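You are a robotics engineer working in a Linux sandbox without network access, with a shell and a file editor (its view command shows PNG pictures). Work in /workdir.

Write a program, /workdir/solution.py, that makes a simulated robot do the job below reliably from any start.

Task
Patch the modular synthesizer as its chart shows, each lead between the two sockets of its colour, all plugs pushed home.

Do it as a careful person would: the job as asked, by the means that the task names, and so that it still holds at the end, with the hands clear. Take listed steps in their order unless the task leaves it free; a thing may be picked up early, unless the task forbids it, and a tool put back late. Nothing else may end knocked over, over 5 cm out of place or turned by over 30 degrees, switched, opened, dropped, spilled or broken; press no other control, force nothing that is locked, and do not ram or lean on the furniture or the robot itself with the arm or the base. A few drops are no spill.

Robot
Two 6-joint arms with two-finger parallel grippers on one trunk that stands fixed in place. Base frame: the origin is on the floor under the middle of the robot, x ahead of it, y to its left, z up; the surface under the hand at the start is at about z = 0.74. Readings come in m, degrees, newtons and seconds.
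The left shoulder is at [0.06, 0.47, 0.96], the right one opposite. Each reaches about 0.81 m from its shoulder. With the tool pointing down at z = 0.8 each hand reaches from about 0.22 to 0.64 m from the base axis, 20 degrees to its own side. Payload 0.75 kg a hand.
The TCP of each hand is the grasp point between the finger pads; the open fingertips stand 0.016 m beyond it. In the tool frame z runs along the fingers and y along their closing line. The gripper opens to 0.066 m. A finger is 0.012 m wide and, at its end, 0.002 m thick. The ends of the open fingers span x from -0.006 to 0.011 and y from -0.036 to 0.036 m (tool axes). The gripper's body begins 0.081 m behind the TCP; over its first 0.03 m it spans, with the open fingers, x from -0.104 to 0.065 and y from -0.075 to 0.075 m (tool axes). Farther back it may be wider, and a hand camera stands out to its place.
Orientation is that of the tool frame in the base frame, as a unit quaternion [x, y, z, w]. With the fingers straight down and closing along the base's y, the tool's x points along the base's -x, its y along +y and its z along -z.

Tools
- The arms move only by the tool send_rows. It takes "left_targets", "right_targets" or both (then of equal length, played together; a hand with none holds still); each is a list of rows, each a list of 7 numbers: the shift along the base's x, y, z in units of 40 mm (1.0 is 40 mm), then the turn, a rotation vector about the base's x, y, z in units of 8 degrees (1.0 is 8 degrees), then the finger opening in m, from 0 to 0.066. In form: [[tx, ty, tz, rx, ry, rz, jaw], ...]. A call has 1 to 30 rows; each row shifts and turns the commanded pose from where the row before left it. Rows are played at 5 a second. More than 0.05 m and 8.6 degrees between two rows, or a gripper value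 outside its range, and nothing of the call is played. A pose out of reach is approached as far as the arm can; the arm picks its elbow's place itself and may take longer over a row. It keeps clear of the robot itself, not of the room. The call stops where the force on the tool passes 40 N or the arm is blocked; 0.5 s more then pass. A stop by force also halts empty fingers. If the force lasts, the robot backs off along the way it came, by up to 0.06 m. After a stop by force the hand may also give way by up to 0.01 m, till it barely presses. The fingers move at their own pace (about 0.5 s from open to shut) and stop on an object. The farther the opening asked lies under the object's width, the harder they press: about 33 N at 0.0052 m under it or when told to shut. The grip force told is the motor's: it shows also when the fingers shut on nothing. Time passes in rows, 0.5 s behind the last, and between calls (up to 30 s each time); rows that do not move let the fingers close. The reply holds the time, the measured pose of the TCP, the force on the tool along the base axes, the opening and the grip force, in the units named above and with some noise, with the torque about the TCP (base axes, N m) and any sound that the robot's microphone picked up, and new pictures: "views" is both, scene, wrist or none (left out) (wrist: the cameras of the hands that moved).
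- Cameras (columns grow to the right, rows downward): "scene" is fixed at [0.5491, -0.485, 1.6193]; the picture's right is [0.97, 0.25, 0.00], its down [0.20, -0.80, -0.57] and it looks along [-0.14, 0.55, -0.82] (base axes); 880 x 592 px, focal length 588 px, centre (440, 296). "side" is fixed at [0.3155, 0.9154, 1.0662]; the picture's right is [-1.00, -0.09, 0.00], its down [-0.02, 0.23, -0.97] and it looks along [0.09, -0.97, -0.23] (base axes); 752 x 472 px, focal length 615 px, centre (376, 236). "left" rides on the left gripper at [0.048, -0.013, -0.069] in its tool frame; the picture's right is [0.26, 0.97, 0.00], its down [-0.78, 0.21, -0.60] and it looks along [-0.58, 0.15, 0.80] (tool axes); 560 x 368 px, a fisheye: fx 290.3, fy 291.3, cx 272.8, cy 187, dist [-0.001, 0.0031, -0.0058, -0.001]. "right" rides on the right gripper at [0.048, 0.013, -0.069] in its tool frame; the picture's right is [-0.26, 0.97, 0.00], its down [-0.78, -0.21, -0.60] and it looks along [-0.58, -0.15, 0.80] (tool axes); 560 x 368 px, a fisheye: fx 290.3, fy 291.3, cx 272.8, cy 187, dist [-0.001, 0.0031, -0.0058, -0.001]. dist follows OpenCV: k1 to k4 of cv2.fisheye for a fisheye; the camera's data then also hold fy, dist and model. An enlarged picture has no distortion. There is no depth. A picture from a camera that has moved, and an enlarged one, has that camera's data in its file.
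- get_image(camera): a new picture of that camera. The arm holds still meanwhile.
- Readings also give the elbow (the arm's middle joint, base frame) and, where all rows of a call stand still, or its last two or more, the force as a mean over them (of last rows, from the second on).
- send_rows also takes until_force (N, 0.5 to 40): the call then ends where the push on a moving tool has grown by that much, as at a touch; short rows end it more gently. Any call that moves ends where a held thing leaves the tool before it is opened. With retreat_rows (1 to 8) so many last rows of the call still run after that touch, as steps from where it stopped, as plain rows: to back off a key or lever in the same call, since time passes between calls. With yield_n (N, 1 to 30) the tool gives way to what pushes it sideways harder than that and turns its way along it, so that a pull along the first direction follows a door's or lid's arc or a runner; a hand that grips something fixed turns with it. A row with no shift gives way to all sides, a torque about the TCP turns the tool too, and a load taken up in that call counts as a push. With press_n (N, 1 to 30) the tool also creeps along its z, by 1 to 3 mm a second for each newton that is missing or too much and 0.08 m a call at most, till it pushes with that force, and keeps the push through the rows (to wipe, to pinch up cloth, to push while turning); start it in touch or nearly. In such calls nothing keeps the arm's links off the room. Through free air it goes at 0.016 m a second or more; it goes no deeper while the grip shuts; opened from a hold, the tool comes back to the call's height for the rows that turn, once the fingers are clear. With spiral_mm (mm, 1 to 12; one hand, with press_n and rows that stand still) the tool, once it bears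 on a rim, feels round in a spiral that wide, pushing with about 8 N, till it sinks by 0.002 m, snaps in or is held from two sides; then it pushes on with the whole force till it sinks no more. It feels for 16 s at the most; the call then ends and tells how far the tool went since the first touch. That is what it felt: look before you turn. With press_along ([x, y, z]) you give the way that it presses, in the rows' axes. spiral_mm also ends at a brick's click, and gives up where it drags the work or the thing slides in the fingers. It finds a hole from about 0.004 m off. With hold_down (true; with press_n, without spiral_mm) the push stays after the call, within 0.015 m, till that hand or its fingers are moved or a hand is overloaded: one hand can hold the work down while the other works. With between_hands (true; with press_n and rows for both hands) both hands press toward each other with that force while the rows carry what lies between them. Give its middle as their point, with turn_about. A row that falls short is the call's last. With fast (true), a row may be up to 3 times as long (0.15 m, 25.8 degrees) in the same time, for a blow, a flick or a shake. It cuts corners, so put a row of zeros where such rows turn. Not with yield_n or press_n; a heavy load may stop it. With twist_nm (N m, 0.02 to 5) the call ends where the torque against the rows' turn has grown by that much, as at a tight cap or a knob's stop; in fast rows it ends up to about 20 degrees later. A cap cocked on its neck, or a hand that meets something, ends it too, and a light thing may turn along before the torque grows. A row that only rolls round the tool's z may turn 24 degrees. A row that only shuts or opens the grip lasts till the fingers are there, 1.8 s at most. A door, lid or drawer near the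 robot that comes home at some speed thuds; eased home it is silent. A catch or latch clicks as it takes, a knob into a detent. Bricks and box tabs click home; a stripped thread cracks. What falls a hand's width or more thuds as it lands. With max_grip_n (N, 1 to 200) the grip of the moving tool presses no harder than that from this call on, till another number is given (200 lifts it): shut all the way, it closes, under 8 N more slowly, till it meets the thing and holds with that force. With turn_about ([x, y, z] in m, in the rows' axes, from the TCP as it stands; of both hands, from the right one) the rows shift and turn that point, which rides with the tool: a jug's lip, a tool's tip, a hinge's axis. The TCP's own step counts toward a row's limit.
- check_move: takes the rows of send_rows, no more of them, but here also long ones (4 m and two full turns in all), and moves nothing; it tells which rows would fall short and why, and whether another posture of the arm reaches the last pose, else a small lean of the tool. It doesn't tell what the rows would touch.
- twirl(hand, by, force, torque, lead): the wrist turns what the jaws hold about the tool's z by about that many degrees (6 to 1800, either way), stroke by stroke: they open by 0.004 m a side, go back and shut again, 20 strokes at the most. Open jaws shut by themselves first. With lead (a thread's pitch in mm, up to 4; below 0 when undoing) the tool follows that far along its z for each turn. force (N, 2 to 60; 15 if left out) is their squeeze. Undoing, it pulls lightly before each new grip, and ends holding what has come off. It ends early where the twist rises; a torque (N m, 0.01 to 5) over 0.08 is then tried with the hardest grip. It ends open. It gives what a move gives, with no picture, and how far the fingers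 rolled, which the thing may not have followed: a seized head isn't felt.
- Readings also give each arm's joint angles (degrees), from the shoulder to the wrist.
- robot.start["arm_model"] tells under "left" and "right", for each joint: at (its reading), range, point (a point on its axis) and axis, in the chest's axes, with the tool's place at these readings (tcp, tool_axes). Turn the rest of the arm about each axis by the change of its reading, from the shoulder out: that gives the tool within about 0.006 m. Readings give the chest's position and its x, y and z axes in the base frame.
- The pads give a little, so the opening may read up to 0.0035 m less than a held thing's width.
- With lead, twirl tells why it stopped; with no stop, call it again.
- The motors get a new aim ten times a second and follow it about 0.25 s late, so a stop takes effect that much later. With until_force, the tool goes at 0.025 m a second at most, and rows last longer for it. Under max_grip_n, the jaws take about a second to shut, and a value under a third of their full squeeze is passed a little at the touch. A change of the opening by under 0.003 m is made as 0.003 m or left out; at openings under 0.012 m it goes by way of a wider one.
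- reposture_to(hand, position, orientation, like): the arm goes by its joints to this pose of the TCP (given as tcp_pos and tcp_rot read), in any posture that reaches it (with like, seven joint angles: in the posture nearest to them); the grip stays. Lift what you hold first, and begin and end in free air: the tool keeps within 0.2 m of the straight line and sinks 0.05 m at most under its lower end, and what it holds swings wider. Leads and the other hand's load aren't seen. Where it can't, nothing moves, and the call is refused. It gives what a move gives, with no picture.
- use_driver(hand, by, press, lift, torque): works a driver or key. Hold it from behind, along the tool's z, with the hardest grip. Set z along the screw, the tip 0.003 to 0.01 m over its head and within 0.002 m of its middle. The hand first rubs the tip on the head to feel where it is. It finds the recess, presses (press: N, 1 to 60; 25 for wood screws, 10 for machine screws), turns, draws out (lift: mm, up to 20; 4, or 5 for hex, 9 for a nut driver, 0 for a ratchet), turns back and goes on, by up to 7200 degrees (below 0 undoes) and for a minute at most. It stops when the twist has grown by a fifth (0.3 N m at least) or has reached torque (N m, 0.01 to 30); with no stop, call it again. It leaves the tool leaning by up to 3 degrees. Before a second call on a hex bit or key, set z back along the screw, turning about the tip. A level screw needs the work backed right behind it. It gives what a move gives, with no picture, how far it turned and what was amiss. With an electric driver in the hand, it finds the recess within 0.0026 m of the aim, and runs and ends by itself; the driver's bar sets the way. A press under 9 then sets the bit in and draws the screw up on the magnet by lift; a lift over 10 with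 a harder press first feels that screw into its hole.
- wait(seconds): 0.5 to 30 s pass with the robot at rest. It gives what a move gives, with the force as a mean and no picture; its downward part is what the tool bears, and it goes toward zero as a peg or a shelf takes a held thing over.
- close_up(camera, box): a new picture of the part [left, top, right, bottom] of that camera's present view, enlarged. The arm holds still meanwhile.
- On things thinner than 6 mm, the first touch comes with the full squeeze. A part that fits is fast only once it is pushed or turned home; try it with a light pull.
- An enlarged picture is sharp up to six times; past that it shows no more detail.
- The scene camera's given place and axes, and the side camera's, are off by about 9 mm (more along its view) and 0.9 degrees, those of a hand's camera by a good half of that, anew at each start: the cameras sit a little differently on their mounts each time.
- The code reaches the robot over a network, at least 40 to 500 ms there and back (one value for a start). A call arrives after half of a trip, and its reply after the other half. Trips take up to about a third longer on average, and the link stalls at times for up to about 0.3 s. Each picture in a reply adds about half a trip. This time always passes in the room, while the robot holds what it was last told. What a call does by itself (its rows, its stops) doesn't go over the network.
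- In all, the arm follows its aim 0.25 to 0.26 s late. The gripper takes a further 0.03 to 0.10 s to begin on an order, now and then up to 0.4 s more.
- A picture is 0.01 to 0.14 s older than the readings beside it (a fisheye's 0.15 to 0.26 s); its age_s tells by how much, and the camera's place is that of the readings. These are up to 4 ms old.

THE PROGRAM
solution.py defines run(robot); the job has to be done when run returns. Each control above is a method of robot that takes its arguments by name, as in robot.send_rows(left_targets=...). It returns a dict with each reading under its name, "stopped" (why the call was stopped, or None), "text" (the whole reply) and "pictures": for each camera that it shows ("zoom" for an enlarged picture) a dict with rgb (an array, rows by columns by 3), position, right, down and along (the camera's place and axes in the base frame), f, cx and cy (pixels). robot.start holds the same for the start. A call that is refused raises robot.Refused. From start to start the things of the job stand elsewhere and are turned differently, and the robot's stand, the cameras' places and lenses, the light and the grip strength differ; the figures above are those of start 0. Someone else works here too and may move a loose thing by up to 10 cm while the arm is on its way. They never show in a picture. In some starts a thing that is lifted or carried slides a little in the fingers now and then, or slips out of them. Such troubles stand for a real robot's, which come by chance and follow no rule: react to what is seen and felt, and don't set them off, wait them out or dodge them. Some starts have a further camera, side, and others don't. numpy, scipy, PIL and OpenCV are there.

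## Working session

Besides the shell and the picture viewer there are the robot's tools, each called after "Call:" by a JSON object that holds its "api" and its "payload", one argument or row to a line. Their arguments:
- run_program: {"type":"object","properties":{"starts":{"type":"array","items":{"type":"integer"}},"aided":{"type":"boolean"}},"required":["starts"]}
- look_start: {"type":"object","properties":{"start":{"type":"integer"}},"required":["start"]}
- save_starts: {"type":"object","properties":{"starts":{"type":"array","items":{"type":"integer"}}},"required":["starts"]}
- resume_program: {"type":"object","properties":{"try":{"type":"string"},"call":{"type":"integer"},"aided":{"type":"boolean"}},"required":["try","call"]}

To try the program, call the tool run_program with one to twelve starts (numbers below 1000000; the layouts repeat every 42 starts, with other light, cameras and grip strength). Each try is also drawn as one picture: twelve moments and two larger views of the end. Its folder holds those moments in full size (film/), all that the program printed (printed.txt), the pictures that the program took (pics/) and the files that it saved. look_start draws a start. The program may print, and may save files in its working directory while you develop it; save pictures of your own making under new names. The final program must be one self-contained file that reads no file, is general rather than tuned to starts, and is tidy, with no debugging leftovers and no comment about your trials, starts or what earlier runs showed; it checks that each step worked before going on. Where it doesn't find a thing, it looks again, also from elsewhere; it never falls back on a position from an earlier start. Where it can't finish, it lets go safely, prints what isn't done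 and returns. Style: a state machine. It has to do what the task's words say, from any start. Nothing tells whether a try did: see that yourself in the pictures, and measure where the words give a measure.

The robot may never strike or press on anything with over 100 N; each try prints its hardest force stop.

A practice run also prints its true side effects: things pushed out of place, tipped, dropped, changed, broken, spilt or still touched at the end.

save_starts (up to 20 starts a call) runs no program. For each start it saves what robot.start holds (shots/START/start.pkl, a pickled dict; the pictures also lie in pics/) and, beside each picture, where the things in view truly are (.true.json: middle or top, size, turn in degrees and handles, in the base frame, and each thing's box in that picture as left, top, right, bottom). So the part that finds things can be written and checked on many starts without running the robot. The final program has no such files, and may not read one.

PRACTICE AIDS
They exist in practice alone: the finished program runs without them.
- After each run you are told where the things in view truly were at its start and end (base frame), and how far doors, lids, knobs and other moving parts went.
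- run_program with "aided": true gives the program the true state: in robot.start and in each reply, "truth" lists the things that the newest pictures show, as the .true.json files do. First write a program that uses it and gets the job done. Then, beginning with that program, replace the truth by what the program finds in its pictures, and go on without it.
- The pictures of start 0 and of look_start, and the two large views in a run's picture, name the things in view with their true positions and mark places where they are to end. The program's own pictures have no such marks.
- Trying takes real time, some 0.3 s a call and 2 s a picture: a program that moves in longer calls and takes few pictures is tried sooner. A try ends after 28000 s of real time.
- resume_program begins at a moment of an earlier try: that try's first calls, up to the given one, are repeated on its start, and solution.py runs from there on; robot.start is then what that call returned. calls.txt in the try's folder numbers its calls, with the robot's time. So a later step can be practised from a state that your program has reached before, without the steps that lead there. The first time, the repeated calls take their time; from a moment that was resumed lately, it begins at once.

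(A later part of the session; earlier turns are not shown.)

```bash
cd /workdir && wc -l src/*.py *.py && cat solution.py
```

```text
  172 src/a_base.py
   43 src/b_arm.py
  162 src/c_motion.py
   87 src/e_sight.py
  198 src/f_plug.py
  101 src/g_panel.py
  159 src/h_room.py
  154 src/i_plans.py
  179 src/j_job.py
    9 dbg.py
    3 dev.py
   35 devlog.py
  113 lib.py
   17 mont.py
   10 ov.py
    9 solution.py
   22 t1.py
   25 t10.py
   12 t2.py
   19 t3.py
   14 t4.py
   12 t5.py
   29 t6.py
   19 t7.py
   11 t8.py
   15 t9.py
   55 vis.py
 1684 total
import sys
sys.path.insert(0,'/workdir')
from devlog import *
def run(robot):
    j=Job(robot); L,R=j.hands
    j.calibrate_cameras(); j.survey()
    j.colour='purple'
    j.pick(L); j.hand_over(L,R,27); j.catch(R,L); j.insert(R,(2,0)); j.hand_over(L,R,27); j.travel({L:j.rest_pose(L)}); j.insert(R,(3,2))
    j.travel({R:j.rest_pose(R)}); j.peek('end')
```

```bash
cd /workdir && cat src/a_base.py src/b_arm.py src/c_motion.py
```

```text
import functools
import itertools
import math

import cv2
import numpy as np
from scipy import ndimage
from scipy.optimize import least_squares
from scipy.spatial.transform import Rotation

HANDS = ("left", "right")
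SIDE = {"left": 1, "right": -1}
OTHER = {"left": "right", "right": "left"}
UP = np.array([0.0, 0.0, 1.0])


def vec(*values):
    return np.array(values, float)


def norm(v):
    return float(np.linalg.norm(v))


def length(v):
    return np.linalg.norm(v, axis=-1)


def over(x):
    return np.maximum(x, 0)


def ramp(x, low, high):
    return np.clip((x - low) / (high - low), 0, 1)


def unit(v):
    return v / np.maximum(np.linalg.norm(v, axis=-1, keepdims=True), 1e-12)


def turn(rotvec):
    return Rotation.from_rotvec(rotvec).as_matrix()


def rotvec_of(matrix):
    return Rotation.from_matrix(matrix).as_rotvec()


def rot_about(axis, angle):
    """Rotation matrices about one coordinate axis, for an angle or an array of angles."""
    i, j = (axis + 1) % 3, (axis + 2) % 3
    matrix = np.zeros(np.shape(angle) + (3, 3))
    matrix[..., axis, axis] = 1
    matrix[..., i, i] = matrix[..., j, j] = np.cos(angle)
    matrix[..., j, i] = np.sin(angle)
    matrix[..., i, j] = -matrix[..., j, i]
    return matrix


rot_x, rot_y, rot_z = (functools.partial(rot_about, axis) for axis in range(3))


def turn_onto(a, b):
    """The smallest rotation that takes direction a to direction b."""
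    axis = np.cross(a, b)
    return turn(unit(axis) * math.atan2(norm(axis), a @ b))


def degrees_between(a, b):
    return math.degrees(math.atan2(norm(np.cross(a, b)), a @ b))


def compass(heading):
    return vec(math.cos(math.radians(heading)), math.sin(math.radians(heading)), 0)


def heading_of(v):
    return math.degrees(math.atan2(v[1], v[0]))


def tool(heading, tilt=0.0):
    """Tool axes with the fingers tilted from straight down toward the heading, the camera behind."""
    return rot_z(np.radians(heading)) @ rot_y(math.pi - np.radians(tilt))


class Pose:
    """A rigid frame, or an array of them: origin p and axes R."""

    def __init__(self, p, R):
        self.p, self.R = np.array(p, float), np.array(R, float)

    def __matmul__(self, other):
        return Pose(self.p + (self.R @ other.p[..., None])[..., 0], self.R @ other.R)

    def __getitem__(self, index):
        return Pose(self.p[index], self.R[index])

    @property
    def z(self):
        return self.R[..., 2]

    def inverse(self):
        back = np.swapaxes(self.R, -1, -2)
        return Pose(-(back @ self.p[..., None])[..., 0], back)

    def ahead(self, distance):
        """The same frame moved along its own z."""
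        return Pose(self.p + np.asarray(distance)[..., None] * self.z, self.R)

    def world(self, points):
        return np.asarray(points) @ self.R.T + self.p

    def local(self, points):
        return (np.asarray(points) - self.p) @ self.R

    def shifted(self, by):
        return Pose(self.p + by, self.R)

    def toward(self, other, part):
        return Pose(self.p + part * (other.p - self.p), turn(part * rotvec_of(other.R @ self.R.T)) @ self.R)

    def gap(self, other):
        """Distance in m and angle in degrees to another pose."""
        return norm(other.p - self.p), math.degrees(norm(rotvec_of(other.R @ self.R.T)))


class Camera:
    """One picture with the geometry of the camera that took it."""

    def __init__(self, picture):
        u, _, vt = np.linalg.svd(np.array([picture["right"], picture["down"], picture["along"]], float).T)
        self.pose = Pose(picture["position"], u @ vt)
        self.focal = vec(picture["f"], picture.get("fy", picture["f"]))
        self.centre = vec(picture["cx"], picture["cy"])
        self.dist = picture["dist"] if picture.get("model") == "fisheye" else None
        self.rgb = np.ascontiguousarray(picture["rgb"])

    def project(self, points):
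        c = self.pose.local(points)
        if self.dist is None:
            scale = 1 / np.maximum(c[..., 2], 1e-4)
        else:
            radius = np.hypot(c[..., 0], c[..., 1]) + 1e-12
            angle = np.arctan2(radius, c[..., 2])
            scale = angle * np.polyval([*self.dist[::-1], 1], angle ** 2) / radius
        return c[..., :2] * scale[..., None] * self.focal + self.centre

    def rays(self, pixels):
        """View directions of the pixels of an undistorted picture."""
        xy = (np.asarray(pixels, float) - self.centre) / self.focal
        return unit(np.concatenate([xy, np.ones_like(xy[..., :1])], -1)) @ self.pose.R.T

    def sees(self, points, margin=2):
        uv = self.project(points)
        return np.all((uv > margin) & (uv < vec(*self.rgb.shape[1::-1]) - 1 - margin), -1)

    def sample(self, image, points):
        return pixels_at(image, self.project(points))


def pixels_at(image, uv):
    """Interpolated values of an image at any array of pixel positions, zero outside it."""
    flat = np.clip(uv.reshape(-1, 2), -9, 9999).astype(np.float32)
    padded = np.pad(flat, ((0, -len(flat) % 1024), (0, 0))).reshape(-1, 1024, 2)
    values = cv2.remap(image, padded, None, cv2.INTER_LINEAR).reshape(-1, *image.shape[2:])
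    return values[:len(flat)].reshape(*uv.shape[:-1], *image.shape[2:])


def plane_points(pose, half_x, half_y, step):
    xs = np.arange(-round(half_x / step), round(half_x / step) + 1) * step
    ys = np.arange(-round(half_y / step), round(half_y / step) + 1) * step
    return pose.p + xs[:, None, None] * pose.R[:, 0] + ys[None, :, None] * pose.R[:, 1]
class Arm:
    """Closed-form kinematics of one arm, for single postures or arrays of them."""

    UPPER, OFFSET, FORE, HAND = 0.3, 0.0595, 0.3, 0.2
    REAL_JOINTS = [0, 1, 3, 4, 5, 6]

    def __init__(self, start, name):
        model = start["arm_model"][name]
        self.shoulder = np.array(model["point"][1]) + start["chest position"]
        self.low, self.high = np.radians(model["range"])[self.REAL_JOINTS].T
        self.low[2], self.low[4] = math.radians(10), math.radians(8)  # elbow and wrist stay bent to one side
        self.sign = -SIDE[name]

    def links(self, q):
        """The elbow, the wrist and the tool's pose at these joint angles."""
        q = np.moveaxis(q, -1, 0)
        upper = rot_z(self.sign * q[0]) @ rot_y(q[1])
        fore = upper @ rot_y(q[2])
        axes = fore @ rot_z(self.sign * q[3]) @ rot_y(q[4]) @ rot_z(self.sign * q[5])
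        elbow = self.shoulder + upper @ vec(self.OFFSET, 0, self.UPPER)
        wrist = elbow + self.FORE * fore[..., 2]
        return elbow, wrist, Pose(wrist, axes).ahead(self.HAND)

    def forward(self, q):
        return self.links(q)[2]

    def posture(self, pose):
        """The joint angles for a pose. Out of reach, the elbow's angle goes on falling below its limit."""
        reach = pose.ahead(-self.HAND).p - self.shoulder
        upper, distance = math.hypot(self.UPPER, self.OFFSET), length(reach)
        swing = np.arctan2(reach[..., 1], reach[..., 0])
        crank = math.atan2(self.OFFSET, self.UPPER)
        bend = np.arccos(np.clip((distance ** 2 - upper ** 2 - self.FORE ** 2) / (2 * upper * self.FORE), -1, 1))
        lift = (np.arctan2(length(reach[..., :2]), reach[..., 2]) - crank
                - np.arctan2(self.FORE * np.sin(bend), upper + self.FORE * np.cos(bend)))
        W = np.swapaxes(rot_z(swing) @ rot_y(lift + bend + crank), -1, -2) @ pose.R
        return np.stack([self.sign * swing, lift, bend + crank - 10 * over(distance - upper - self.FORE),
                         self.sign * np.arctan2(W[..., 1, 2], W[..., 0, 2]), np.arccos(np.clip(W[..., 2, 2], -1, 1)),
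                         self.sign * np.arctan2(W[..., 2, 1], -W[..., 2, 0])], -1)

    def strain(self, q, margin=14):
        """By how many degrees the joints come nearer to their limits than the margin."""
        return over(margin - np.degrees(np.minimum(q - self.low, self.high - q))).sum(-1)
OPEN = 0.066


class Setback(Exception):
    """A step did not work; the state machine looks again and recovers."""


class Hand:
    """One arm with its readings, the slack in its joints and the plug that it holds."""

    DEAD_BAND = np.radians([0.17, 0.76, 0.42, 0.18, 0.2, 0.2])
    BREAKAWAY = np.radians([0.09, 0.13, 0.14, 0.22, 0.25, 0.25])

    def __init__(self, start, name):
        self.name, self.arm = name, Arm(start, name)
        self.offsets, self.slack, self.lens_shift = np.zeros(6), np.zeros(6), np.zeros(3)
        self.gains = np.ones(3, np.float32)
        self.jaw = OPEN
        self.hold, self.held = None, None
        self.read(start)
        self.fisheye = Camera(start["pictures"][name])
        self.mount = self.pose.inverse() @ self.fisheye.pose

    def read(self, reply):
        self.width = reply[self.name + "_width"]
        self.force = np.array(reply[self.name + "_contact_force"])
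        self.locate(Pose(reply[self.name + "_tcp_pos"], Rotation.from_quat(reply[self.name + "_tcp_rot"]).as_matrix()))

    def locate(self, told):
        """Take the tool's pose as the motors tell it, and correct it by the joints' offsets."""
        self.q = self.arm.posture(told) + self.offsets
        self.pose = self.arm.forward(self.q)

    @property
    def eye(self):
        return self.pose @ self.mount.shifted(self.lens_shift)

    @property
    def plug(self):
        return self.pose @ self.held

    def rows(self, path):
        """Rows that lead along the joint path; they cross each joint's dead band where it reverses."""
        slacks, slack = [self.slack], np.zeros(6)
        for change in np.diff([self.q, *path], axis=0):
            slack = np.clip(slack + change / self.BREAKAWAY, -1, 1)
            slacks.append(slack)
        aims = self.arm.forward(np.array([self.q, *path]) - self.offsets + np.array(slacks) * self.DEAD_BAND)
        turns = rotvec_of(aims.R[1:] @ np.swapaxes(aims.R[:-1], 1, 2))
        return np.c_[np.diff(aims.p, axis=0) / 0.04, np.degrees(turns) / 8, np.full(len(path), self.jaw)], slack

    def note_slack(self, before, goal, slack):
        """Work out where in its dead band each joint has come to rest."""
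        moved = self.q - before
        left_over = slack + (goal - self.q) / self.DEAD_BAND
        if np.abs(moved).max() > math.radians(8):
            self.slack = slack
        else:
            trust = np.where(np.abs(moved) > self.BREAKAWAY, 0.55, 0.2)
            self.slack = left_over + trust * (np.clip(moved / self.BREAKAWAY, -1, 1) - left_over)


def eased(count):
    """Parts of a way for so many rows, with a gentle start and end."""
    t = np.arange(1, count + 1) / count
    return t if count < 4 else t - 0.8 * np.sin(math.tau * t) / math.tau


def straight(hand, goal):
    """The joint route on which the tool goes straight to the goal."""
    distance, angle = hand.pose.gap(goal)
    parts = np.linspace(0, 1, 2 + int(max(distance / 0.015, angle / 4)))
    route = np.array([hand.arm.posture(hand.pose.toward(goal, part)) for part in parts])
    strain = hand.arm.strain(route, margin=3)
    if strain.max() > strain[0] + 0.5 or np.abs(np.diff(route, axis=0)).max() > 0.8:
        raise Setback(f"the {hand.name} hand cannot reach its aim")
    return route


class Rig:
    """Both arms and their cameras."""

    def __init__(self, robot):
        self.robot = robot
        self.hands = {name: Hand(robot.start, name) for name in HANDS}
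        self.reply = robot.start

    def take(self, reply):
        self.reply = reply
        for hand in self.hands.values():
            hand.read(reply)

    def wait(self, seconds):
        self.take(self.robot.wait(seconds=seconds))

    def play(self, paths, **options):
        """Send joint paths of equal length as one call; return why it stopped, or None."""
        plans = {hand: (hand.q, *hand.rows(path)) for hand, path in paths.items()}
        longest = np.max([np.maximum(np.linalg.norm(rows[:, :3], axis=1) / 1.24,
                                     np.linalg.norm(rows[:, 3:6], axis=1) / 1.07)
                          for _, rows, _ in plans.values()], axis=0)
        pieces = np.ceil(longest + 1e-9).astype(int)
        targets = {}
        for hand, (_, rows, _) in plans.items():
            rows[:, :6] /= pieces[:, None]
            targets[hand.name + "_targets"] = np.repeat(rows, pieces, axis=0).tolist()
        for first in range(0, pieces.sum(), 30):
            self.take(self.robot.send_rows(**{key: rows[first:first + 30] for key, rows in targets.items()}, **options))
            if self.reply["stopped"]:
                break
        for hand, (before, _, slack) in plans.items():
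            hand.note_slack(before, paths[hand][-1], slack)
            if self.reply["stopped"]:
                hand.slack = np.zeros(6)
        return self.reply["stopped"]

    def follow(self, routes, speed=1.0, **options):
        """Go along joint routes together, at an eased pace; return why it stopped, or None."""
        marks = {}
        for hand, route in routes.items():
            poses = hand.arm.forward(route)
            gaps = np.array([poses[i].gap(poses[i + 1]) for i in range(len(route) - 1)]) / (0.024, 4.4)
            swings = np.degrees(np.abs(np.diff(route, axis=0)).max(1)) / 7
            marks[hand] = np.r_[0, np.cumsum(np.maximum(gaps.max(1), swings) + 1e-6)] / speed
        total = math.ceil(max(mark[-1] for mark in marks.values()))
        legs = math.ceil(total / 28)
        for leg in range(legs):
            parts = (leg + eased(math.ceil(total / legs))) / legs
            paths = {hand: np.array([np.interp(parts * marks[hand][-1], marks[hand], joint) for joint in route.T]).T
                     for hand, route in routes.items()}
            stopped = self.play(paths, **options)
            if stopped:
                return stopped
        return None

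    def go(self, hand, goal, speed=1.0, within=None, **options):
        """Move one tool straight to a pose; with `within`, correct till it is that near."""
        for _ in range(4 if within else 1):
            stopped = self.follow({hand: straight(hand, goal)}, speed, **options)
            distance, angle = hand.pose.gap(goal)
            if stopped or not within or (distance < within and angle < 1.2):
                return stopped
        return None

    def grip(self, hand, opening, rows=1):
        hand.jaw = opening
        self.take(self.robot.send_rows(**{hand.name + "_targets": [[0] * 6 + [opening]] * rows}))

    def picture(self, hand, box):
        """An enlarged picture of a part of the hand's view, with the camera at its corrected place."""
        camera = Camera(self.robot.close_up(camera=hand.name, box=[int(edge) for edge in box])["pictures"]["zoom"])
        hand.locate(camera.pose @ hand.mount.inverse())
        camera.pose = hand.eye
        return camera

    def look(self, hand, point, radius):
        """An enlarged picture of what lies within a radius of a point."""
        hand.fisheye.pose = hand.eye
        height, width = hand.fisheye.rgb.shape[:2]
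        half = np.clip(hand.fisheye.focal[0] * math.atan2(radius, norm(point - hand.eye.p)), 45, 200)
        u, v = np.clip(hand.fisheye.project(point), 10, (width - 10, height - 10))
        return self.picture(hand, [max(u - half, 0), max(v - half, 0), min(u + half, width), min(v + half, height)])
```

```bash
cd /workdir && cat src/e_sight.py src/f_plug.py src/g_panel.py
```

```text
# Finger shape in the tool frame; widths and thickness grow with the distance from the tip.
FINGER_X, FINGER_TIP = 0.003, 0.016
FINGER_HALF, FINGER_FLARE = 0.005, 0.218
FINGER_THICK, FINGER_WEDGE, FINGER_SPLAY = 0.0013, 0.413, 0.042


def behind_fingers(hand, eye, points, margin=0.0008):
    """Which of the points the hand's own fingers hide from the eye."""
    start, ends = hand.pose.local(eye), hand.pose.local(points)
    half, inner = FINGER_HALF + FINGER_FLARE * FINGER_TIP + margin, hand.width / 2
    hidden = np.zeros(ends.shape[:-1], bool)
    for side in (1, -1):
        normals = np.array([(0, -side, 0), (0, side, FINGER_WEDGE), (1, 0, FINGER_FLARE), (-1, 0, FINGER_FLARE), (0, 0, 1)])
        limits = vec(margin - inner, inner + FINGER_THICK + FINGER_WEDGE * FINGER_TIP + margin,
                     half + FINGER_X, half - FINGER_X, FINGER_TIP + margin)
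        rates = (ends - start) @ normals.T + 1e-12
        crossings = (limits - normals @ start) / rates
        enter = np.where(rates < 0, crossings, 0).max(-1)
        hidden |= enter < np.minimum(np.where(rates > 0, crossings, 1).min(-1), 0.985)
    return hidden


def edge_profiles(camera, image, points, normals, reach):
    """Picture values across an outline, from inside to outside, and the pixel directions they follow."""
    uv = camera.project(points)
    outward = unit(camera.project(points + 1e-4 * normals) - uv)
    steps = np.arange(-reach - 4, reach + 5)
    lines = uv[:, None] + outward[:, None] * steps[:, None]
    sideways = (outward[:, ::-1] * (1, -1))[:, None]
    return np.mean([pixels_at(image, lines + k * sideways) for k in (-1.5, 0, 1.5)], axis=0), outward


def edge_peaks(slope):
    """Positions in pixels of the peaks of slope profiles, and which entries are peaks."""
    before, middle, after = slope[:, :-2], slope[:, 1:-1], slope[:, 2:]
    peaks = (middle > before) & (middle >= after)
    fine = np.clip(0.5 * (before - after) / np.minimum(before - 2 * middle + after, -1e-6), -0.5, 0.5)
    return np.arange(middle.shape[1]) - middle.shape[1] // 2 + fine, peaks


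def pull_to_edges(places, weights, effects, sigma, so_far, reach, noise):
    """The step of the parameters that lays outline points on their likeliest edges, and each point's support."""
    step = np.zeros(len(sigma))
    for spread in np.maximum(np.geomspace(reach / 2, reach / 6, 5), noise):
        odds = weights * np.exp(-0.5 * ((places - (effects @ step)[:, None]) / spread) ** 2)
        total = odds.sum(1) + 1e-9
        support = total / (total + 0.08)
        pull = effects.T * support / (4 * spread ** 2)
        step = np.linalg.solve(pull @ effects + np.diag(sigma ** -2.0),
                               pull @ ((odds * places).sum(1) / total) - so_far / sigma ** 2)
    return step, support


def finger_outline(opening):
    """Points on the outline of both fingertips as the hand's camera sees them, with outward directions."""
    def corner(side, edge, back, outer):
        thickness = FINGER_THICK + FINGER_WEDGE * back if outer else FINGER_SPLAY * back
        return vec(FINGER_X + edge * (FINGER_HALF + FINGER_FLARE * back),
                   side * (opening / 2 + thickness), FINGER_TIP - back)

    points, normals = [], []
    for side in (1, -1):
        for a, b, normal, count in (((1, 0, 0), (-1, 0, 0), (0, -side, 0), 6), ((-1, 0, 0), (-1, 0.025, 0), (0, -side, 0), 12),
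                                    ((1, 0, 1), (1, 0.025, 1), (0.7, 0, 0.7), 14), ((1, 0, 0), (1, 0, 1), (0.7, 0, 0.7), 2)):
            parts = (np.arange(count)[:, None] + 0.5) / count
            points.extend(corner(side, *a) * (1 - parts) + corner(side, *b) * parts)
            normals += [normal] * count
    return np.array(points), np.array(normals, float)


def camera_offset(views):
    """How far a hand's camera truly sits from its given place (tool frame), and how well that fits.

    Each view is a picture of the dark fingertips against the table, with the tool's pose and opening.
    """
    images = [np.log(cv2.GaussianBlur(camera.rgb.max(2).astype(np.float32), (0, 0), 0.8) + 15) for camera, _, _ in views]
    shift = np.zeros(3)
    for span, count, across in ((0.018, 25, 0.0012), (0.002, 9, 0.0005), (0.0008, 9, 0.0003), (0.0003, 7, 0.0002)):
        shifts = shift + np.array(list(itertools.product(np.linspace(-span, span, count), repeat=3)))
        merits = 0
        for image, (camera, pose, opening) in zip(images, views):
            points, normals = finger_outline(opening)
            outside, inside = (camera.sample(image, pose.world(points + k * across * normals - shifts[:, None]))
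                               for k in (1, -1))
            merits = merits + np.clip(outside - inside, -0.8, 0.8).mean(1) / len(views)
        shift = shifts[merits.argmax()]
    return shift, merits.max()
# A plug's frame has its origin at the front of the barrel and its z toward the tip of the pin.
PIN_LENGTH, PIN_RADIUS = 0.028, 0.00315
BARREL_LENGTH, BARREL_RADIUS, ROUNDING = 0.030, 0.007, 0.0008
CONE_LENGTH, CONE_RADII, CORD_RADIUS = 0.010, (0.0043, 0.003), 0.002

TABLE_RGB = vec(118, 140, 112)
PALETTE = {"red": (190, 50, 40), "orange": (225, 120, 35), "yellow": (216, 190, 60), "pink": (230, 140, 165),
           "purple": (119, 70, 146), "blue": (52, 93, 160), "white": (234, 232, 218)}


def chroma(rgb):
    """Colour as a complex number: its angle is the hue, its size the saturation."""
    r, g, b = np.moveaxis(np.asarray(rgb, np.float32), -1, 0)
    return ((r - g) + 1j * ((r + g) / 2 - b)) / (r + g + b + 12)


def likeness(rgb, colour):
    """From 0 to 1, how much each white-balanced pixel looks like the plastic of that colour."""
    seen, wanted, light = chroma(rgb), chroma(PALETTE[colour]), rgb.max(-1)
    if colour == "white":
        green = ramp(-seen.real, 0.045, 0.02)
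        return (ramp(np.abs(seen - wanted - 0.02j), 0.13, 0.06) * green * ramp(light, 70, 170)).astype(np.float32)
    ratio = seen / wanted
    hue = ramp(np.abs(np.angle(ratio, deg=True)), *((19, 9) if colour in ("red", "orange", "yellow") else (36, 20)))
    saturation = ramp(np.abs(ratio), 0.3, 0.6) * ramp(np.abs(ratio), 2.5, 1.9)
    return (hue * saturation * ramp(light, 18, 45)).astype(np.float32)


def plug_pose(origin, axis, across=(0.6, 0.8, 0.01)):
    """A plug's frame with its y as near to `across` as the axis allows."""
    x = unit(np.cross(across, axis))
    return Pose(origin, np.c_[x, np.cross(unit(axis), x), unit(axis)])


def plug_outline(plug, eye):
    """Points on the outline of a plug's coloured part as seen from the eye, with outward directions."""
    axis = plug.R[:, 2]
    height = (eye - plug.p) @ axis
    distance = norm(eye - plug.p - height * axis)
    facing = (eye - plug.p - height * axis) / distance
    across = np.cross(axis, facing)
    points, normals = [], []
    hidden = 0.001 + 0.0058 * abs(height + BARREL_LENGTH) / distance
    flanks = [(s, BARREL_RADIUS) for s in np.linspace(-0.0015, 0.0015 - BARREL_LENGTH, 16)]
    flanks += [(-BARREL_LENGTH - s, np.interp(s, (0, CONE_LENGTH), CONE_RADII))
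               for s in np.linspace(0.002, CONE_LENGTH - 0.001, 6) if s > hidden]
    for (s, radius), side in itertools.product(flanks, (1, -1)):
        cos = min(radius / distance, 0.9)
        normals.append(cos * facing + side * math.sqrt(1 - cos ** 2) * across)
        points.append(plug.p + s * axis + radius * normals[-1])
    for s, end, stem in ((-ROUNDING, 1, PIN_RADIUS), (ROUNDING - BARREL_LENGTH, -1, CONE_RADII[0])):
        radius = BARREL_RADIUS - ROUNDING
        for angle in np.radians(np.arange(7.5, 360, 15)):
            spoke = math.cos(angle) * facing + math.sin(angle) * across
            normal = unit(end * (radius - distance * math.cos(angle)) * axis + end * (height - s) * spoke)
            normal *= np.sign(normal @ spoke)
            covered = abs(math.sin(angle)) * radius < stem + 0.0004 and (end < 0 or math.cos(angle) < 0)
            if end * normal @ axis > 0 and not covered:
                points.append(plug.p + s * axis + radius * spoke + ROUNDING * normal)
                normals.append(normal)
    return np.array(points), np.array(normals)


def plug_stencil(angle, step, slope=0.0):
    """Weights for a plug's coloured part (sum 1) and its surroundings (sum -1), centred on the barrel.

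    The tip lies at `angle` from the first picture axis; `slope` is the sine of its lean along the view.
    """
    n = int(0.036 / step)
    rows, columns = np.mgrid[-n:n + 1, -n:n + 1] * step
    along = rows * math.cos(angle) + columns * math.sin(angle)
    across = np.abs(columns * math.cos(angle) - rows * math.sin(angle))
    shortening = math.sqrt(1 - slope ** 2)
    half = BARREL_LENGTH / 2 * shortening + abs(slope) * np.sqrt(np.maximum(BARREL_RADIUS ** 2 - across ** 2, 0))
    tail = -along / shortening - BARREL_LENGTH / 2
    barrel = np.maximum(across - BARREL_RADIUS, np.abs(along) - half)
    cone = np.maximum(across - np.interp(tail, (0, CONE_LENGTH), CONE_RADII), np.maximum(-tail, tail - 0.018))
    outside = np.minimum(barrel, cone)
    inner = ramp(outside, step / 2, -step / 2) * np.where(barrel < 0, 1, 1.5)
    outer = ramp(outside, 0, step) * ramp(outside, 0.005, 0.004) * (tail < 0.016) * np.where(along > half, 2, 1)
    return (inner / inner.sum() - outer / outer.sum()).astype(np.float32)


class Sight:
    """A picture from a hand's camera, prepared for finding plugs of one colour."""

    def __init__(self, camera, hand, colour):
        self.camera, self.hand, self.eye = camera, hand, camera.pose.p
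        rgb = camera.rgb.astype(np.float32) * hand.gains
        self.like = likeness(cv2.GaussianBlur(rgb, (0, 0), 0.8), colour)
        self.layers = np.dstack([np.sqrt(rgb), self.like]).astype(np.float32)

    def visible(self, points):
        return self.camera.sees(points) & ~behind_fingers(self.hand, self.eye, points)

    def evidence(self, points):
        """Above zero where the colour shows, below where it does not, zero where the view is blocked."""
        return ((self.camera.sample(self.like, points) - 0.4) * self.visible(points)).astype(np.float32)

    def facing(self, plug):
        """The plane through the barrel that faces the camera, x toward the tip, and the plug's slope out of it."""
        middle = plug.world(vec(0, 0, -BARREL_LENGTH / 2))
        view = unit(middle - self.eye)
        across = unit(np.cross(view, plug.R[:, 2]))
        return Pose(middle, np.c_[np.cross(across, view), across, view]), float(np.clip(view @ plug.R[:, 2], -0.9, 0.9))

    def match(self, plug):
        """How well the colour fills a plug at this pose and stops around it, from about 0 to 1."""
        plane, slope = self.facing(plug)
        return float((self.evidence(plane_points(plane, 0.036, 0.036, 0.001)) * plug_stencil(0, 0.001, slope)).sum())

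    def search(self, guess, reach, depth, swing):
        """Rough poses of plugs near a guess, best first: `reach` across the view, `depth` along it, `swing` in degrees."""
        plane, slope = self.facing(guess)
        step, distance, found = 0.0015, norm(plane.p - self.eye), []
        angles = np.radians(np.linspace(-swing, swing, 1 + 2 * math.ceil(swing / 11)))
        stencils = [plug_stencil(angle, step, slope) for angle in angles]
        span = math.log(1 + depth / distance)
        for scale in np.exp(np.linspace(-span, span, 1 + 2 * math.ceil(span / 0.11))):
            layer = Pose(self.eye + scale * (plane.p - self.eye), plane.R)
            points = plane_points(layer, reach + 0.036, reach + 0.036, step)
            evidence, n = self.evidence(points), len(stencils[0]) // 2
            points = points[n:-n, n:-n]
            stray = 0.1 * np.sum((points - layer.p) ** 2, -1) / reach ** 2 + 0.04 * (math.log(scale) / span) ** 2
            for angle, stencil in zip(angles, stencils):
                merit = cv2.matchTemplate(evidence, stencil, cv2.TM_CCORR) - stray - 0.04 * (math.degrees(angle) / swing) ** 2
                found.append((merit.max(), points[np.unravel_index(merit.argmax(), merit.shape)], angle))
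        poses = []
        for _, middle, angle in sorted(found, key=lambda entry: -entry[0]):
            axis = turn_onto(plane.R[:, 2], unit(middle - self.eye)) @ turn(angle * plane.R[:, 2]) @ guess.R[:, 2]
            poses.append(plug_pose(middle + BARREL_LENGTH / 2 * axis, axis))
        return poses

    def refine(self, plug, sigma, reaches=(0.004, 0.002, 0.001, 0.0006)):
        """Lay a plug's outline on the picture's edges; returns the pose and the part of the outline that found an edge.

        `sigma` bounds the shift along the plug's x, y, z and the turn about its x and y.
        """
        total, share = np.zeros(5), 0.0
        for reach in reaches:
            points, normals = plug_outline(plug, self.eye)
            count, seen = len(points), self.visible(points) & self.visible(points + 0.0005 * normals)
            if seen.sum() < 12:
                return plug, 0.0
            points, normals = points[seen], normals[seen]
            pixels = max(3, round(reach * self.camera.focal[0] / norm(plug.p - self.eye)))
            profiles, outward = edge_profiles(self.camera, self.layers, points, normals, pixels)
            slope = np.linalg.norm(profiles[:, 4:-2, :3] - profiles[:, 2:-4, :3], axis=2)
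            places, peaks = edge_peaks(slope)
            inside, outside = ((profiles[:, k:k + peaks.shape[1], 3] + profiles[:, k + 1:k + 1 + peaks.shape[1], 3]) / 2
                               for k in (0, 7))
            weights = peaks * ramp(slope[:, 1:-1], 0.35, 2.5) * (0.05 + inside * (1 - 0.85 * outside))
            middle = plug.world(vec(0, 0, -BARREL_LENGTH / 2))
            motions = [np.broadcast_to(axis, points.shape) for axis in plug.R.T]
            motions += [np.cross(axis, points - middle) for axis in plug.R.T[:2]]
            uv = self.camera.project(points)
            effects = np.array([((self.camera.project(points + 1e-5 * motion) - uv) * outward).sum(1) for motion in motions]).T / 1e-5
            step, support = pull_to_edges(places, weights, effects, sigma, total, pixels, 0.8)
            total += step
            spin = turn(plug.R[:, :2] @ step[3:])
            plug = Pose(middle + plug.R @ step[:3] + spin @ (plug.p - middle), spin @ plug.R)
            share = support.sum() / (0.75 * len(points) + 0.25 * count)
        return plug, float(share)

    def find(self, guess, reach, depth=0.02, swing=20):
        """The plug near a guess, or None where the picture shows none."""
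        sigma = vec(0.012, 0.012, 0.012, math.radians(swing) / 2, math.radians(swing) / 2)
        best, merit = None, 0.3
        for rough in self.search(guess, reach, depth, swing)[:3]:
            plug, share = self.refine(rough, sigma)
            if share * self.match(plug) > merit:
                best, merit = plug, share * self.match(plug)
        return best

    def lying(self, height):
        """All plugs that lie at about this height, best first."""
        step, found = 0.0015, []
        middle = self.eye + self.camera.pose.z * (height - self.eye[2]) / self.camera.pose.z[2]
        points = plane_points(Pose(middle, np.eye(3)), 0.3, 0.3, step)
        evidence, angles = self.evidence(points), np.radians(np.arange(0, 360, 15))
        merits = np.array([cv2.filter2D(evidence, -1, plug_stencil(angle, step)) for angle in angles])
        best = merits.max(0)
        tops = np.argwhere((best > 0.42) & (best == cv2.dilate(best, np.ones((9, 9)))))
        for i, j in sorted(tops, key=lambda top: -best[tuple(top)])[:8]:
            axis = compass(math.degrees(angles[merits[:, i, j].argmax()]))
            rough = plug_pose(points[i, j] + BARREL_LENGTH / 2 * axis, axis, np.cross(UP, axis))
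            plug, share = self.refine(rough, vec(0.004, 0.006, 0.006, 0.2, 0.06))
            merit = share * self.match(plug)
            if merit > 0.3 and all(norm(plug.p - other.p) > 0.012 for _, other in found):
                found.append((merit, plug))
        return [plug for _, plug in sorted(found, key=lambda entry: -entry[0])]


def white_balance(rgb):
    """Gains that give the green table top, which fills much of the picture, its known colour."""
    pixels = rgb[::4, ::4].reshape(-1, 3).astype(np.float32)
    table = pixels[(np.abs(chroma(pixels) - chroma(TABLE_RGB)) < 0.06) & (pixels[:, 1] > 70)]
    return (TABLE_RGB / np.median(table, axis=0) if len(table) > 500 else np.ones(3)).astype(np.float32)
# The panel's frame has its origin on the middle socket, x toward the knobs and z up.
TABLE_Z, PANEL_Z = 0.74, 0.81
COLUMN_PITCH, ROW_PITCH, RING_RADIUS = 0.055, 0.05284, 0.008
SOCKETS = {(column, row): vec((1 - row) * ROW_PITCH, (2 - column) * COLUMN_PITCH, 0)
           for column in range(5) for row in range(3)}


def gray_of(camera):
    return cv2.cvtColor(camera.rgb, cv2.COLOR_RGB2GRAY)


def ring_response(gray, step):
    """How much each spot of a top view looks like the middle of a bright socket ring on the dark panel."""
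    n = int(0.0115 / step)
    rows, columns = np.mgrid[-n:n + 1, -n:n + 1] * step
    radius, angle = np.hypot(rows, columns), np.arctan2(rows, columns)
    light, contrasts = np.log(gray.astype(np.float32) + 12), []
    for k in range(6):
        sector = np.cos(angle - k * math.pi / 3) > 0.8
        ring, around = (((radius > low) & (radius < high) & sector).astype(np.float32)
                        for low, high in ((0.0045, 0.0076), (0.0086, 0.0114)))
        contrasts.append(cv2.filter2D(light, -1, ring / ring.sum() - around / around.sum()))
    return np.clip(np.mean(contrasts, 0) - np.std(contrasts, 0), 0, 1)


def summit(values):
    """The position, finer than a cell, and the height of a map's top; no height where it lies on the border."""
    i, j = np.unravel_index(values.argmax(), values.shape)
    if not (0 < i < values.shape[0] - 1 and 0 < j < values.shape[1] - 1):
        return vec(i, j), 0.0
    fine = [0.5 * (a - c) / min(a - 2 * b + c, -1e-9) for a, b, c in (values[i - 1:i + 2, j], values[i, j - 1:j + 2])]
    return vec(i, j) + fine, float(values[i, j])


def solve_pose(camera, pose, points, pixels, sway=0.03, lean=0.1):
    """The pose near a guess that puts its points on the pixels, and each point's miss in pixels."""
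    def moved(x):
        return Pose(pose.p + x[:3], turn(x[3:]) @ pose.R)

    def misses(x):
        return np.r_[(camera.project(moved(x).world(points)) - pixels).ravel(), x[:3] / sway, x[3:] / lean]

    best = least_squares(misses, np.zeros(6), loss="soft_l1", x_scale=[1e-3] * 3 + [1e-2] * 3)
    return moved(best.x), np.linalg.norm(best.fun[:-6].reshape(-1, 2), axis=1)


def find_rings(camera):
    """The panel's pose from a picture of all its sockets, and how many rings bear it out."""
    gray, step = gray_of(camera), 0.001
    points = plane_points(Pose((0.43, 0, PANEL_Z), np.eye(3)), 0.25, 0.4, step)
    votes = cv2.dilate(ring_response(camera.sample(gray, points), step), np.ones((9, 9)))
    votes, points = np.pad(np.minimum(votes, 0.45)[::3, ::3], 60), points[::3, ::3]
    grid, (height, width), best = np.array(list(SOCKETS.values())), points.shape[:2], -1
    for yaw, scale in itertools.product(np.radians(np.arange(-44, 45, 2)), np.linspace(0.92, 1.08, 5)):
        cells = 60 + np.round(grid @ rot_z(yaw).T * scale / (3 * step)).astype(int)
        tally = sum(votes[i:i + height, j:j + width] for i, j, _ in cells)
        if tally.max() > best:
            best, middle = tally.max(), points[np.unravel_index(tally.argmax(), tally.shape)]
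            pose = Pose(camera.pose.p + (middle - camera.pose.p) / scale, rot_z(yaw))
    return fit_rings(camera, pose, grid, (0.012, 0.005, 0.003))


def fit_rings(camera, pose, sockets, reaches, least=6, lean=0.1):
    """The panel's pose near a guess, from the rings of these sockets, and how many of them bear it out."""
    gray = gray_of(camera)
    for reach in reaches:
        found, pixels = [], []
        for socket in sockets:
            patch = plane_points(Pose(pose.world(socket), pose.R), reach + 0.012, reach + 0.012, 0.0005)
            place, strength = summit(ring_response(camera.sample(gray, patch), 0.0005)[24:-24, 24:-24])
            if strength > 0.12:
                found.append(socket)
                pixels.append(camera.project(pose.world(socket + np.r_[place * 0.0005 - reach, 0])))
        if len(found) < least:
            return pose, 0
        pose, misses = solve_pose(camera, pose, np.array(found), np.array(pixels), lean=lean)
    return pose, int((misses < 2).sum())


def solve_offsets(views, hands):
    """Find the joints' offsets that make all views of the level panel agree; returns the panel's pose.

    A view holds a hand, its joint readings and the panel's pose in its tool frame.
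    """
    spread = np.tile((0.01, 0.015, 0.015, 0.04, 0.04, 0.04), len(hands))

    def panel_at(x):
        return Pose((x[0], x[1], PANEL_Z), rot_z(x[2]))

    def misses(x):
        panel, offsets, found = panel_at(x), x[3:].reshape(-1, 6), [x[3:] / spread]
        for hand, q, seen in views:
            there = hand.arm.forward(q + offsets[hands.index(hand)]) @ seen
            found += [(there.p - panel.p) / 0.0015, rotvec_of(there.R @ panel.R.T) / 0.005]
        return np.concatenate(found)

    best = least_squares(misses, np.r_[0.43, np.zeros(2 + len(spread))], loss="soft_l1", f_scale=2).x
    for hand, offsets in zip(hands, best[3:].reshape(-1, 6)):
        hand.q, hand.offsets = hand.q + offsets - hand.offsets, offsets
        hand.pose = hand.arm.forward(hand.q)
    return panel_at(best)
```

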